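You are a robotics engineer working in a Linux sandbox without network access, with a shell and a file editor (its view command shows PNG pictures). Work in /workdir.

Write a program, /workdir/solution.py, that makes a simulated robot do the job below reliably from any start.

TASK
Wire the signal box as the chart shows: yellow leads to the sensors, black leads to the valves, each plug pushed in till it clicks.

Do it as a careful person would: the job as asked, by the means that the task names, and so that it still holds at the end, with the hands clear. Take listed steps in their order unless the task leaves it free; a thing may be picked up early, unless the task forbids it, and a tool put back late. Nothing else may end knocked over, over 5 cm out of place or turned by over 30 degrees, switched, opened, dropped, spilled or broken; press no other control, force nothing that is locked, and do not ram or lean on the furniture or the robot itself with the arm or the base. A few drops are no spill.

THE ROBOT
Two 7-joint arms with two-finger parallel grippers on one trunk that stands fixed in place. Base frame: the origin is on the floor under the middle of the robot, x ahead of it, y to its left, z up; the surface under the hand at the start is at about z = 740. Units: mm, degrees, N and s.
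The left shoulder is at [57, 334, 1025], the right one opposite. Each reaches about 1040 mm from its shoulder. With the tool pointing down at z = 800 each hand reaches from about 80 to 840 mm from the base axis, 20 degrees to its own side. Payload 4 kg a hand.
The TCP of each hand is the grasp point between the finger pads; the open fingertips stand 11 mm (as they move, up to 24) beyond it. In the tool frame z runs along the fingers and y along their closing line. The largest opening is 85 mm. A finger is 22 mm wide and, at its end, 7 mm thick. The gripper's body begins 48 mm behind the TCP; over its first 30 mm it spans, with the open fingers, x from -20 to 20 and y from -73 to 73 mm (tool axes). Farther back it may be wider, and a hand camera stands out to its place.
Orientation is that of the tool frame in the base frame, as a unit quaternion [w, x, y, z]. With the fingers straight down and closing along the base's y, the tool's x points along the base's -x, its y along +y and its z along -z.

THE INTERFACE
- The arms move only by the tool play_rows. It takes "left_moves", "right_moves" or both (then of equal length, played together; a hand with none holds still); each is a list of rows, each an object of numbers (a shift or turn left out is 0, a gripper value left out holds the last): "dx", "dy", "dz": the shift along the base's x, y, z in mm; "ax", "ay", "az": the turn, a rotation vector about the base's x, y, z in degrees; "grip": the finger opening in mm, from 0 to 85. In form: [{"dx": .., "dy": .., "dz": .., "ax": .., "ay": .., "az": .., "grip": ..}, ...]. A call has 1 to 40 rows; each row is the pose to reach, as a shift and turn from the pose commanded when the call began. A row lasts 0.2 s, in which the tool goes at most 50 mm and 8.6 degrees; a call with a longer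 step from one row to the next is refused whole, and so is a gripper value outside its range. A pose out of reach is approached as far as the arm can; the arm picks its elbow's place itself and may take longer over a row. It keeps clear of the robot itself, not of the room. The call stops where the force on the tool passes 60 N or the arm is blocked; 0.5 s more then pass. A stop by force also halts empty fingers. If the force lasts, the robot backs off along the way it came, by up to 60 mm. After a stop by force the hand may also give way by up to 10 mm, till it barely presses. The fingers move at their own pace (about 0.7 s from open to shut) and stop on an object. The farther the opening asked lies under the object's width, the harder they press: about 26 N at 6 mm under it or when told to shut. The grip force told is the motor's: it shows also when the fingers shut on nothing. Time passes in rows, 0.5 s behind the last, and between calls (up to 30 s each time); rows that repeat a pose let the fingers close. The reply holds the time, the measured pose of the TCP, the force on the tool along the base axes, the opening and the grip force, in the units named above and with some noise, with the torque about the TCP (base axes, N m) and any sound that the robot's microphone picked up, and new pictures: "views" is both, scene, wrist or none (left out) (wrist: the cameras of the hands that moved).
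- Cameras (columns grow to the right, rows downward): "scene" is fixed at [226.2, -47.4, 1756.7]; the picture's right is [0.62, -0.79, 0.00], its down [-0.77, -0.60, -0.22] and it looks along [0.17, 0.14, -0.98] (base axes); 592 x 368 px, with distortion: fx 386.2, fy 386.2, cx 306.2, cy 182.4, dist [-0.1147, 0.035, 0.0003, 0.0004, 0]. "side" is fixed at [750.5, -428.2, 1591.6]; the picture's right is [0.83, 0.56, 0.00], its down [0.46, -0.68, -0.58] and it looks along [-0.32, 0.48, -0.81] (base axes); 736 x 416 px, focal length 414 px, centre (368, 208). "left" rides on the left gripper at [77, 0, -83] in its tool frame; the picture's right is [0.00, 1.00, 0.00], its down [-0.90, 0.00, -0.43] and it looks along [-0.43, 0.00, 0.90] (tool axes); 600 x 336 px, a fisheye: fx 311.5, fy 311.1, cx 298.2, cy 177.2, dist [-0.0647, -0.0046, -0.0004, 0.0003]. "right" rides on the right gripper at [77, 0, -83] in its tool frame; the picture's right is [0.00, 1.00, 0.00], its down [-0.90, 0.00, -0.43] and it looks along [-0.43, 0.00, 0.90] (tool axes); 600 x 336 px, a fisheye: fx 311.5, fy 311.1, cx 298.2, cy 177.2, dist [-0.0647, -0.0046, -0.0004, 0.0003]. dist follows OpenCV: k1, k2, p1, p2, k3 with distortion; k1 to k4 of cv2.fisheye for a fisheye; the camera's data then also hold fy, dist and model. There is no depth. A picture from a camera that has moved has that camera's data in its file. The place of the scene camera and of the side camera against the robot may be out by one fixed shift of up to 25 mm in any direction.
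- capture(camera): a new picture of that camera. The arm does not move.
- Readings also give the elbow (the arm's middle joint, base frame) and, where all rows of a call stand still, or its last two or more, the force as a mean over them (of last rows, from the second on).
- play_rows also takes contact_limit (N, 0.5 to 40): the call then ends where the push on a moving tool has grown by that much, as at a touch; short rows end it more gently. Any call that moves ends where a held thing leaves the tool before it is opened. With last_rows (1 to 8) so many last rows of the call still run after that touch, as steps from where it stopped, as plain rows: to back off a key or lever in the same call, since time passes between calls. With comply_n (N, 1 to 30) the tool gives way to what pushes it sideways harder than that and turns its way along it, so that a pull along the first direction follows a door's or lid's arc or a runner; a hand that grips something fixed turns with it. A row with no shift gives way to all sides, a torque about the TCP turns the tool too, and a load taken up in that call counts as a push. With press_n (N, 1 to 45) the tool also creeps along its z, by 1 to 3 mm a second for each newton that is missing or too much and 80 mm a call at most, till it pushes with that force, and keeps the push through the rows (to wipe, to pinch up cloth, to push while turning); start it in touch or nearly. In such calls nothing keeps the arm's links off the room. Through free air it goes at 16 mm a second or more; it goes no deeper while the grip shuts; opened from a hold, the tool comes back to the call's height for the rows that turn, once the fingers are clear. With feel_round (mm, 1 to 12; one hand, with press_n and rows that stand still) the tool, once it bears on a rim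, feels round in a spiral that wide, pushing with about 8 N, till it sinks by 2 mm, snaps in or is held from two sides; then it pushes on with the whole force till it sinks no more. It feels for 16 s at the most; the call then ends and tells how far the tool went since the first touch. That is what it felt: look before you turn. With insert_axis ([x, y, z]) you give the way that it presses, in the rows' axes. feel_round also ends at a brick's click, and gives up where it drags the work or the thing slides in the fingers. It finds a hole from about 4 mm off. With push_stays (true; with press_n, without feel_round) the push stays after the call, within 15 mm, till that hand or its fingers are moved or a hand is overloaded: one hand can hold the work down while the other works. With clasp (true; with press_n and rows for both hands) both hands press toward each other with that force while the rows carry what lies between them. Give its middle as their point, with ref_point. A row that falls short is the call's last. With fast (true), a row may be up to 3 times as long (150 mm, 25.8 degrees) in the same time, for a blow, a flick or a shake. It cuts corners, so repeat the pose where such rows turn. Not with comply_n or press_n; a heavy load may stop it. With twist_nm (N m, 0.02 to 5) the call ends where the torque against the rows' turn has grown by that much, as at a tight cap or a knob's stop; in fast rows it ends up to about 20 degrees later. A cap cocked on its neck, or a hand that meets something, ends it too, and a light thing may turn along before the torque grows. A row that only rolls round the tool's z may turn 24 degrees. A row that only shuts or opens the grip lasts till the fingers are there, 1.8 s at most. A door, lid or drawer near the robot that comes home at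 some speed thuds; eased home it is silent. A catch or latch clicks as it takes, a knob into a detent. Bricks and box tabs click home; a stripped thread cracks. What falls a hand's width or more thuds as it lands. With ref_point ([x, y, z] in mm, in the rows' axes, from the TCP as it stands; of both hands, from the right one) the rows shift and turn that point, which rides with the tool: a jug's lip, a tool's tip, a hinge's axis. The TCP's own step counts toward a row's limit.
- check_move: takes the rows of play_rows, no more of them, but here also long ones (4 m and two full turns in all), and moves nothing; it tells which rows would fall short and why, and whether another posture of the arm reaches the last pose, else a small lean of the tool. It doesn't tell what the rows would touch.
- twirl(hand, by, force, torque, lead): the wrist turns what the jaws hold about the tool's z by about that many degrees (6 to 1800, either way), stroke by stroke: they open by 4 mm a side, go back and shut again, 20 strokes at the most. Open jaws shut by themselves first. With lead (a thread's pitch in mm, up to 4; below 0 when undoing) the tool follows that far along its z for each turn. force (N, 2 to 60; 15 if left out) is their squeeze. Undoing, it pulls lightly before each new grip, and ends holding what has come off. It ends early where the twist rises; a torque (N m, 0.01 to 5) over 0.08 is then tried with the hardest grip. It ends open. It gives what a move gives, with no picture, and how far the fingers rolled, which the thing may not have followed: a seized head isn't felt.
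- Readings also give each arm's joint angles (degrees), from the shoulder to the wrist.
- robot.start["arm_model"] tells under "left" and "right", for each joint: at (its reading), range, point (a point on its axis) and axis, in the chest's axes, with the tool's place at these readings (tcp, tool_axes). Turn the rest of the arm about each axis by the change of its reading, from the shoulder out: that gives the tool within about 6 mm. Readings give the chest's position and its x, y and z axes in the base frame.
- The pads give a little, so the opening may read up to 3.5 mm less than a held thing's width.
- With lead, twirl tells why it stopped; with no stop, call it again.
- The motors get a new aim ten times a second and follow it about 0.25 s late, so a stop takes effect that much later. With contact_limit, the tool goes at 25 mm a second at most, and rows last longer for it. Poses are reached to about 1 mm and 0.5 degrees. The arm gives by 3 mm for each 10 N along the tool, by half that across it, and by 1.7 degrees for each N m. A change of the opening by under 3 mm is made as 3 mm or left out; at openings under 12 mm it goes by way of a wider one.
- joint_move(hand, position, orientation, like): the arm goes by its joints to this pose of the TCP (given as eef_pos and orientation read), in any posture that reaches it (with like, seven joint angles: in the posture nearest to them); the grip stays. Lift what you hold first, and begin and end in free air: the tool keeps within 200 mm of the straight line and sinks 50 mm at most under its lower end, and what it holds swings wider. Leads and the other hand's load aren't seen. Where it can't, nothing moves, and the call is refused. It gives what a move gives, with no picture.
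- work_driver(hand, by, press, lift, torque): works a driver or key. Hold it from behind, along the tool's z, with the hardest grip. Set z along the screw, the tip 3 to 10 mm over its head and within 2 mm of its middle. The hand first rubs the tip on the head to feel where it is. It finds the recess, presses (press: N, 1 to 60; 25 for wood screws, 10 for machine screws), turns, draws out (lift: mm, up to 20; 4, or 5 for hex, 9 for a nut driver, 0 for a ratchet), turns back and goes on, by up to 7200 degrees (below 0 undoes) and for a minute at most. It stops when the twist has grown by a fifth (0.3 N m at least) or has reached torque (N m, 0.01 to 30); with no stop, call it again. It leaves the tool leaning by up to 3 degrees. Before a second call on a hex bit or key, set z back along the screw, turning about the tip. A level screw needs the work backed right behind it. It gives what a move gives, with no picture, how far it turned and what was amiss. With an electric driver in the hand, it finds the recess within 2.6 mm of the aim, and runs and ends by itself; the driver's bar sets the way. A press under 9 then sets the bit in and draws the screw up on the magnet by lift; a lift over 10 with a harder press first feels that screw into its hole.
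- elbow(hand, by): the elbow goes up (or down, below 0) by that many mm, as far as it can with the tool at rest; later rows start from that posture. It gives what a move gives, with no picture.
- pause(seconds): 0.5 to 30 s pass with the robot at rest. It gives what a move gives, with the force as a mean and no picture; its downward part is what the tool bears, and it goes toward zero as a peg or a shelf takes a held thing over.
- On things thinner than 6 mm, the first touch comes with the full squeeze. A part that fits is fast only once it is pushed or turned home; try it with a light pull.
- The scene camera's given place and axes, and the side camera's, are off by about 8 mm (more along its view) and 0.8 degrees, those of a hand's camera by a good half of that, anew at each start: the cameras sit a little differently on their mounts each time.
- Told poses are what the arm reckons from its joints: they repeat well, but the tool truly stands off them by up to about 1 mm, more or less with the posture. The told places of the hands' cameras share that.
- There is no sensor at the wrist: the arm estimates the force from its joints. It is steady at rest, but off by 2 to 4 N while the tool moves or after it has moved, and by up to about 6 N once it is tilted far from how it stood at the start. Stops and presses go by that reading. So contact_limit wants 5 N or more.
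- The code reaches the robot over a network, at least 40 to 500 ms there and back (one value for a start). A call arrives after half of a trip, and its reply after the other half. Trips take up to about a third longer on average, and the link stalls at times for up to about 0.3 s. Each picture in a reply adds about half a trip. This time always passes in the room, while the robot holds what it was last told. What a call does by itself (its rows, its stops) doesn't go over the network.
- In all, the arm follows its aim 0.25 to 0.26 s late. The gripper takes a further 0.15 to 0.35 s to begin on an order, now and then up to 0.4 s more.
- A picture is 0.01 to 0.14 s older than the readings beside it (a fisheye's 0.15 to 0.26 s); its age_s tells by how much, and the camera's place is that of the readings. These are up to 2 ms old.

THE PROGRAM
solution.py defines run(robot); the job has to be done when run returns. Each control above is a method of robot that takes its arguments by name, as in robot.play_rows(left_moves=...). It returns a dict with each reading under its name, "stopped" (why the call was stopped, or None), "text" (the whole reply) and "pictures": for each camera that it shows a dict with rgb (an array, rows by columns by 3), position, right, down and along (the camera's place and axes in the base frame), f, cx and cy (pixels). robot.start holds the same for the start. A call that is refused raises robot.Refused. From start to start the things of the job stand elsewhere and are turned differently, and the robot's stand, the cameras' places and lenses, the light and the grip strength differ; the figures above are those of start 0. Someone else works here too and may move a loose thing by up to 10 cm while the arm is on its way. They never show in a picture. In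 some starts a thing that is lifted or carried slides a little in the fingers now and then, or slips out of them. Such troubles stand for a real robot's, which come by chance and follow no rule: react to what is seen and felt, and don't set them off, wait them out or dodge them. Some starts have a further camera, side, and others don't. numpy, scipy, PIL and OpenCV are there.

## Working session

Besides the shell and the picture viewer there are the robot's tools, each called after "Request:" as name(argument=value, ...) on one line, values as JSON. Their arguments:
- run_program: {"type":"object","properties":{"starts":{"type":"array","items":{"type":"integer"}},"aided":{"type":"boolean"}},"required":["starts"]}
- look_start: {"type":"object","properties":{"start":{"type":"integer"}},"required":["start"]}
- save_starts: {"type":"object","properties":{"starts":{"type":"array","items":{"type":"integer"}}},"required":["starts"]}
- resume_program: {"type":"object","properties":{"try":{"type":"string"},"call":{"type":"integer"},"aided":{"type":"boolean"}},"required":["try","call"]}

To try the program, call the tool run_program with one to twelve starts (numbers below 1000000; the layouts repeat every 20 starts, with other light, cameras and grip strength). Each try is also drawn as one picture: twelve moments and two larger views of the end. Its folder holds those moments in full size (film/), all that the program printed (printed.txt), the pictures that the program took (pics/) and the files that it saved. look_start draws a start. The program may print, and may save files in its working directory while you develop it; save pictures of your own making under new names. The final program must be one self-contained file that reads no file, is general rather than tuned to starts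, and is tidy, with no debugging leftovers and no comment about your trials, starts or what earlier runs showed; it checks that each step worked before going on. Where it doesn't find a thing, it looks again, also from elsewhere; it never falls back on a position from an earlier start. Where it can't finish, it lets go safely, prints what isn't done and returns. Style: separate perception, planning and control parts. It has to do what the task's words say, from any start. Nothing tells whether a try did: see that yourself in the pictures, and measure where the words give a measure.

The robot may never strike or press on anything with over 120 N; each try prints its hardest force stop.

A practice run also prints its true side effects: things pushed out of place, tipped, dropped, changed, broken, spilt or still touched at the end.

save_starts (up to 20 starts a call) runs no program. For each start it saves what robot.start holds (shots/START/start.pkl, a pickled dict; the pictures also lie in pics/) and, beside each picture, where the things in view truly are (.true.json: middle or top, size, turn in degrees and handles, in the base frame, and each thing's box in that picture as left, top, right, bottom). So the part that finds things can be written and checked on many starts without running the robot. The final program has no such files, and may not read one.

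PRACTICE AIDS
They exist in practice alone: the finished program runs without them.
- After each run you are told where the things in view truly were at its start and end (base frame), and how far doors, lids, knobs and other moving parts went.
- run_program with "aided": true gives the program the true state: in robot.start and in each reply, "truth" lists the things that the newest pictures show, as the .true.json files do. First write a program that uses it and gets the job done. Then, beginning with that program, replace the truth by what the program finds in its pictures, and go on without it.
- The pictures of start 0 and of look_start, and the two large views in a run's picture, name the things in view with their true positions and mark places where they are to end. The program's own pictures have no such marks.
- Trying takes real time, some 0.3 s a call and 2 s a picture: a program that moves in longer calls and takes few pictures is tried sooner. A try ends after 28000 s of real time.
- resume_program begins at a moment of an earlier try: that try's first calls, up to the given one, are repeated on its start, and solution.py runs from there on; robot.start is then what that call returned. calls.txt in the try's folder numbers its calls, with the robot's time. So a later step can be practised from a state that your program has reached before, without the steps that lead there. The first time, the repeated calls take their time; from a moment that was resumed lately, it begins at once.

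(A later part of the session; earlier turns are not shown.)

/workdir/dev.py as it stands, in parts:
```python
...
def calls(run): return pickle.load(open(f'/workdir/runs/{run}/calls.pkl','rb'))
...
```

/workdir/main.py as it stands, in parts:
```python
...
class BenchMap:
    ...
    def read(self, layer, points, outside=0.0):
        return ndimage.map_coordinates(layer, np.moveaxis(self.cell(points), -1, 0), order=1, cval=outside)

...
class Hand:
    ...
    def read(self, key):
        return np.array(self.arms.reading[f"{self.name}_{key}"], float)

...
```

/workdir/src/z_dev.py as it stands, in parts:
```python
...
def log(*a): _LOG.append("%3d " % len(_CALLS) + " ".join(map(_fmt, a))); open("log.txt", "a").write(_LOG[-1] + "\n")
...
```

View /workdir/tmp/a.png

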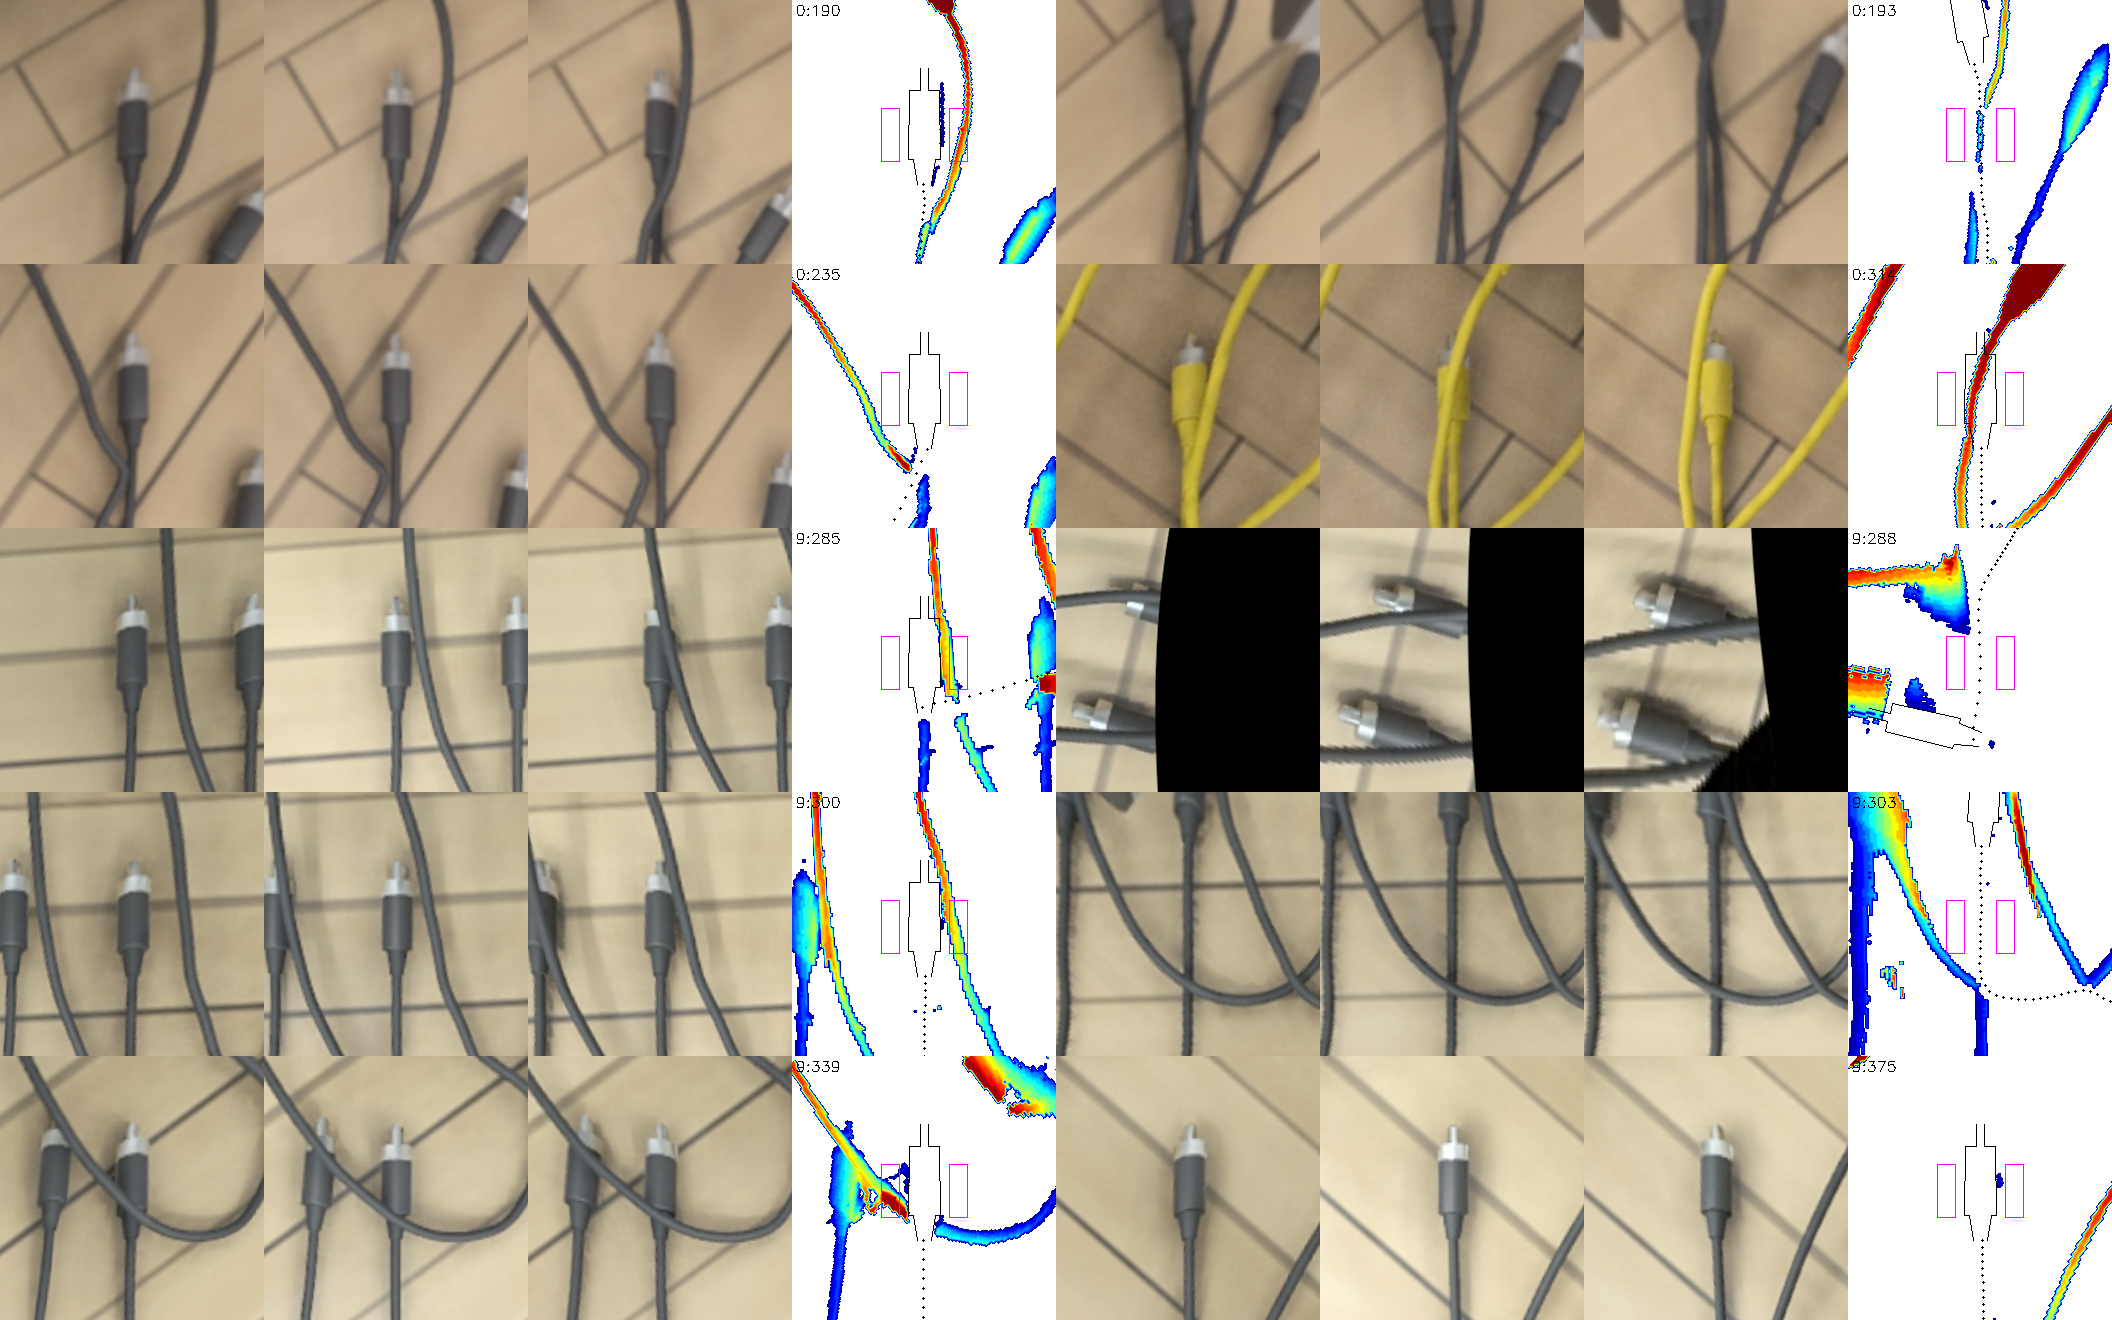

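```bash
cd /workdir; cat > pf.py <<'E'
from dev import *
import re
# pf.py run : force traces of the pushes
for r in sys.argv[1:]:
    C=calls(r); L=open(f'runs/{r}/log.txt').read().splitlines(); w=None
    for l in L:
        f=l.split()
        if f[1]=='STEP': info=' '.join(f[2:9])
        if f[1]=='grasp': info+=' p%s z%s'%(f[5],f[-1])
        if f[1]=='width': w=int(f[0])
        if f[1]=='push':
            e=int(f[0]); out=[]
            h='right' if 'right_moves' in C[e-1]['args'] else 'left'
            P=np.array(C[e-1][h+'_eef_pos']); short=float(f[6]); F0=np.array(C[w+1][h+'_mean force']); z0=C[w+1][h+'_eef_pos'][2]
            for c in C[w+2:e]:
                p=np.array(c[h+'_eef_pos']); F=np.array(c[h+'_mean force'])-F0
                out.append('s%.1f z%+.1f F(%.0f %.0f %.0f)'%(short+P[0]-p[0],p[2]-z0,*F))
            print(r[-2:],info,'|',' | '.join(out),f[-1]); w=e
E
python pf.py 012_start0 012_start9
```

```text
t0 yellow [-36.0 203.0] -5.89 to 4 left p0 z6.52 | s5.8 z+0.1 F(-7 1 1) | s3.7 z+0.4 F(-13 3 5) | s3.1 z+0.7 F(-15 2 5) | s3.0 z+0.7 F(-14 2 3) | s2.9 z+0.6 F(-15 3 6) | s2.8 z+0.7 F(-12 2 -0) | s-1.1 z+0.6 F(-11 2 -1) snap
t0 yellow [-49.0 304.0] 36.11 to 2 left p0 z6.16 | s6.0 z-0.2 F(-6 0 2) | s4.0 z+0.1 F(-11 2 4) | s3.1 z+0.1 F(-15 3 7) | s3.0 z+0.2 F(-15 3 3) | s-0.9 z+0.1 F(-11 2 5) snap
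t0 yellow [-41.0 6.0] 0.11 to 3 left p0 z6.57 | s5.6 z-0.7 F(-3 3 5) | s3.1 z-0.5 F(-13 3 6) | s-1.5 z-0.6 F(-8 3 5) snap
t0 yellow [-48.0 5.0] -29.89 to 6 right p0 z6.57 | s6.1 z+0.6 F(-6 -2 1) | s4.0 z+0.9 F(-12 -5 5) | s2.9 z+0.7 F(-15 -6 6) | s2.8 z+0.8 F(-13 -4 2) | s-1.1 z+0.6 F(-13 -3 1) snap
t0 black [-76.0 -142.0] 0.11 to 13 right p0 z6.60 | s5.7 z+0.6 F(-7 -3 2) | s3.5 z+1.1 F(-13 -1 4) | s2.6 z+1.0 F(-16 -1 5) | s2.6 z+1.0 F(-14 -1 2) | s-0.7 z+0.9 F(-10 -2 1) snap
t0 black [-82.0 -83.0] 54.11 to 8 left p0 z6.52 | s5.4 z+0.1 F(-3 1 3) | s3.2 z+0.1 F(-9 4 3) | s-2.0 z+0.2 F(-9 3 4) snap
t0 black [-92.0 -179.0] -5.89 to 9 right p0 z6.55 | s6.0 z-0.5 F(-6 -3 4) | s3.5 z-0.3 F(-13 -4 6) | s3.0 z-0.3 F(-15 -4 6) | s2.9 z-0.2 F(-15 -3 5) | s-0.8 z-0.4 F(-9 -4 6) snap
t0 black [-113.0 -267.0] -41.89 to 13 right p0 z6.44 | s5.8 z-0.3 F(-7 -2 4) | s3.6 z-0.1 F(-13 -2 4) | s3.2 z-0.1 F(-15 -2 5) | s3.1 z+0.0 F(-15 -2 3) | s3.0 z-0.1 F(-16 -2 6) | s2.9 z+0.0 F(-14 -2 1) | s2.7 z+0.1 F(-16 -2 1) | s-1.0 z-0.2 F(-12 -1 10) snap
t0 black [-138.0 -299.0] -59.89 to 10 right p-4 z6.83 | s5.8 z+0.2 F(-5 -1 2) | s3.1 z+0.5 F(-14 -3 3) | s-1.3 z+0.4 F(-8 -2 4) snap
t0 black [-199.0 -345.0] -77.89 to 12 right p0 z6.64 | s6.0 z+0.1 F(-4 -2 4) | s3.5 z+0.5 F(-13 -2 7) | s-0.9 z+0.1 F(-9 -1 5) snap
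t0 black [-203.0 -285.0] -77.89 to 11 right p0 z6.24 | s5.4 z-0.1 F(-5 -2 -1) | s2.9 z+0.2 F(-13 -4 4) | s2.0 z+0.3 F(-16 -4 5) | s-1.3 z+0.2 F(-7 -2 -2) snap
t0 yellow [-109.0 89.0] 24.11 to 7 left p0 z6.53 | s6.9 z+0.5 F(-6 2 1) | s4.3 z+0.7 F(-11 4 3) | s3.6 z+0.7 F(-14 5 3) | s3.5 z+0.8 F(-15 5 2) | s-0.4 z+0.2 F(-9 2 3) snap
t0 yellow [-74.0 170.0] 18.11 to 1 left p0 z6.06 | s14.0 z-0.2 F(-3 -2 -2) | s6.3 z+0.0 F(-7 -1 -0) | s3.7 z+0.4 F(-13 -0 3) | s2.4 z+0.4 F(-18 0 5) | s2.4 z+0.5 F(-17 1 3) | s-1.0 z+0.3 F(-14 -1 3) snap
t0 yellow [-53.0 161.0] -5.89 to 3 left p2 z6.64 | s6.0 z-0.4 F(-4 3 2) | s3.3 z+0.1 F(-12 4 6) | s-1.0 z-0.3 F(-8 3 4) snap
t0 yellow [-119.0 291.0] -11.89 to 5 left p0 z6.46 | s6.3 z-0.2 F(-4 0 1) | s3.7 z+0.2 F(-13 1 4) | s-0.7 z+0.0 F(-10 2 4) snap
t0 yellow [-105.0 336.0] 54.11 to 0 left p0 z6.47 | s6.0 z-0.1 F(-6 2 4) | s3.6 z-0.2 F(-12 2 4) | s3.0 z+0.1 F(-14 2 6) | s2.9 z+0.1 F(-14 2 4) | s-1.1 z+0.0 F(-10 2 1) snap
t9 black [-38.0 -171.0] -30.00 to 9 right p2 z7.62 | s6.2 z+1.2 F(-7 -1 4) | s3.9 z+1.2 F(-13 -2 5) | s-0.1 z+1.2 F(-9 -1 5) snap
t9 black [-64.0 -217.0] -30.00 to 11 right p0 z6.96 | s5.9 z+0.6 F(-7 -0 2) | s3.6 z+0.6 F(-14 1 6) | s-0.7 z+0.4 F(-9 -0 4) snap
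t9 black [-148.0 -211.0] 12.00 to 10 right p4 z6.49 | s5.8 z+0.3 F(-5 -0 2) | s3.3 z+0.5 F(-11 -1 5) | s-1.2 z+0.4 F(-10 -1 3) snap
t9 black [-105.0 -284.0] -48.00 to 12 right p0 z6.57 | s6.5 z-0.9 F(-9 -1 2) | s4.7 z-0.7 F(-15 -1 5) | s4.7 z-0.7 F(-14 -2 4) | s4.4 z-0.7 F(-15 -1 6) | s4.2 z-0.5 F(-11 -1 -0) | s0.5 z-0.6 F(-10 -2 -2) snap
t9 yellow [-40.0 202.0] 6.00 to 6 left p6 z6.44 | s5.9 z-0.2 F(-4 0 2) | s3.5 z-0.1 F(-12 4 4) | s-1.1 z-0.4 F(-10 2 3) snap
t9 yellow [-41.0 246.0] 36.00 to 3 left p4 z6.36 | s6.2 z+0.1 F(-6 1 2) | s3.7 z+0.4 F(-12 3 4) | s-0.5 z+0.6 F(-9 2 2) snap
t9 yellow [-68.0 120.0] 12.00 to 2 left p0 z6.58 | s6.3 z+0.2 F(-6 -1 2) | s3.7 z+0.3 F(-12 1 3) | s3.1 z+0.6 F(-15 2 3) | s-0.5 z+0.3 F(-9 0 0) snap
t9 yellow [-38.0 78.0] -30.00 to 4 right p6 z7.69 | s7.5 z-0.5 F(-8 -2 2) | s5.9 z-0.1 F(-15 -5 4) | s5.9 z+0.0 F(-14 -5 3) | s2.0 z-0.4 F(-8 -4 3) snap
t9 yellow [-42.0 326.0] -12.00 to 5 left p4 z6.62 | s6.0 z-0.2 F(-7 2 2) | s3.6 z-0.2 F(-13 5 4) | s3.1 z+0.0 F(-15 6 5) | s2.9 z+0.1 F(-16 6 4) | s3.0 z-0.1 F(-15 5 6) | s2.9 z+0.0 F(-13 4 2) | s-1.0 z-0.3 F(-10 3 1) snap
t9 yellow [-60.0 286.0] 36.00 to 0 left p0 z6.63 | s5.7 z-0.1 F(-7 0 2) | s4.2 z-0.2 F(-13 1 4) | s0.1 z-0.3 F(-10 -0 3) snap
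t9 yellow [-98.0 15.0] -30.00 to 1 left p4 z6.71 | s6.3 z+0.3 F(-7 0 2) | s3.8 z+0.3 F(-12 2 3) | s-0.6 z+0.2 F(-10 2 2) snap
t9 yellow [-138.0 -27.0] -60.00 to 7 right p2 z7.20 | s6.1 z+1.1 F(-9 -2 4) | s4.0 z+1.2 F(-13 -3 4) | s3.1 z+1.2 F(-15 -4 6) | s3.0 z+1.2 F(-14 -3 4) | s3.1 z+1.1 F(-15 -4 7) | s3.0 z+1.2 F(-14 -3 3) | s2.8 z+1.3 F(-16 -3 2) | s-0.7 z+1.0 F(-12 -3 7) snap
t9 black [-112.0 -159.0] -48.00 to 11 right p0 z6.68 | s6.1 z-0.7 F(-6 -0 2) | s3.7 z-0.6 F(-14 -0 5) | s2.8 z-0.3 F(-15 -0 6) | s-0.6 z-0.3 F(-11 -0 3) snap
t9 black [-203.0 -63.0] -36.00 to 13 right p0 z6.64 | s5.9 z-0.1 F(-7 1 2) | s4.0 z+0.0 F(-11 1 5) | s-0.7 z+0.0 F(-12 -0 3) snap
t9 black [-127.0 -37.0] 42.00 to 8 right p0 z6.59 | s6.1 z+0.1 F(-4 0 2) | s3.3 z+0.3 F(-14 -3 6) | s3.1 z+0.3 F(-14 -3 6) | s3.1 z+0.3 F(-14 -3 4) | s-0.8 z+0.4 F(-10 -2 2) snap
```

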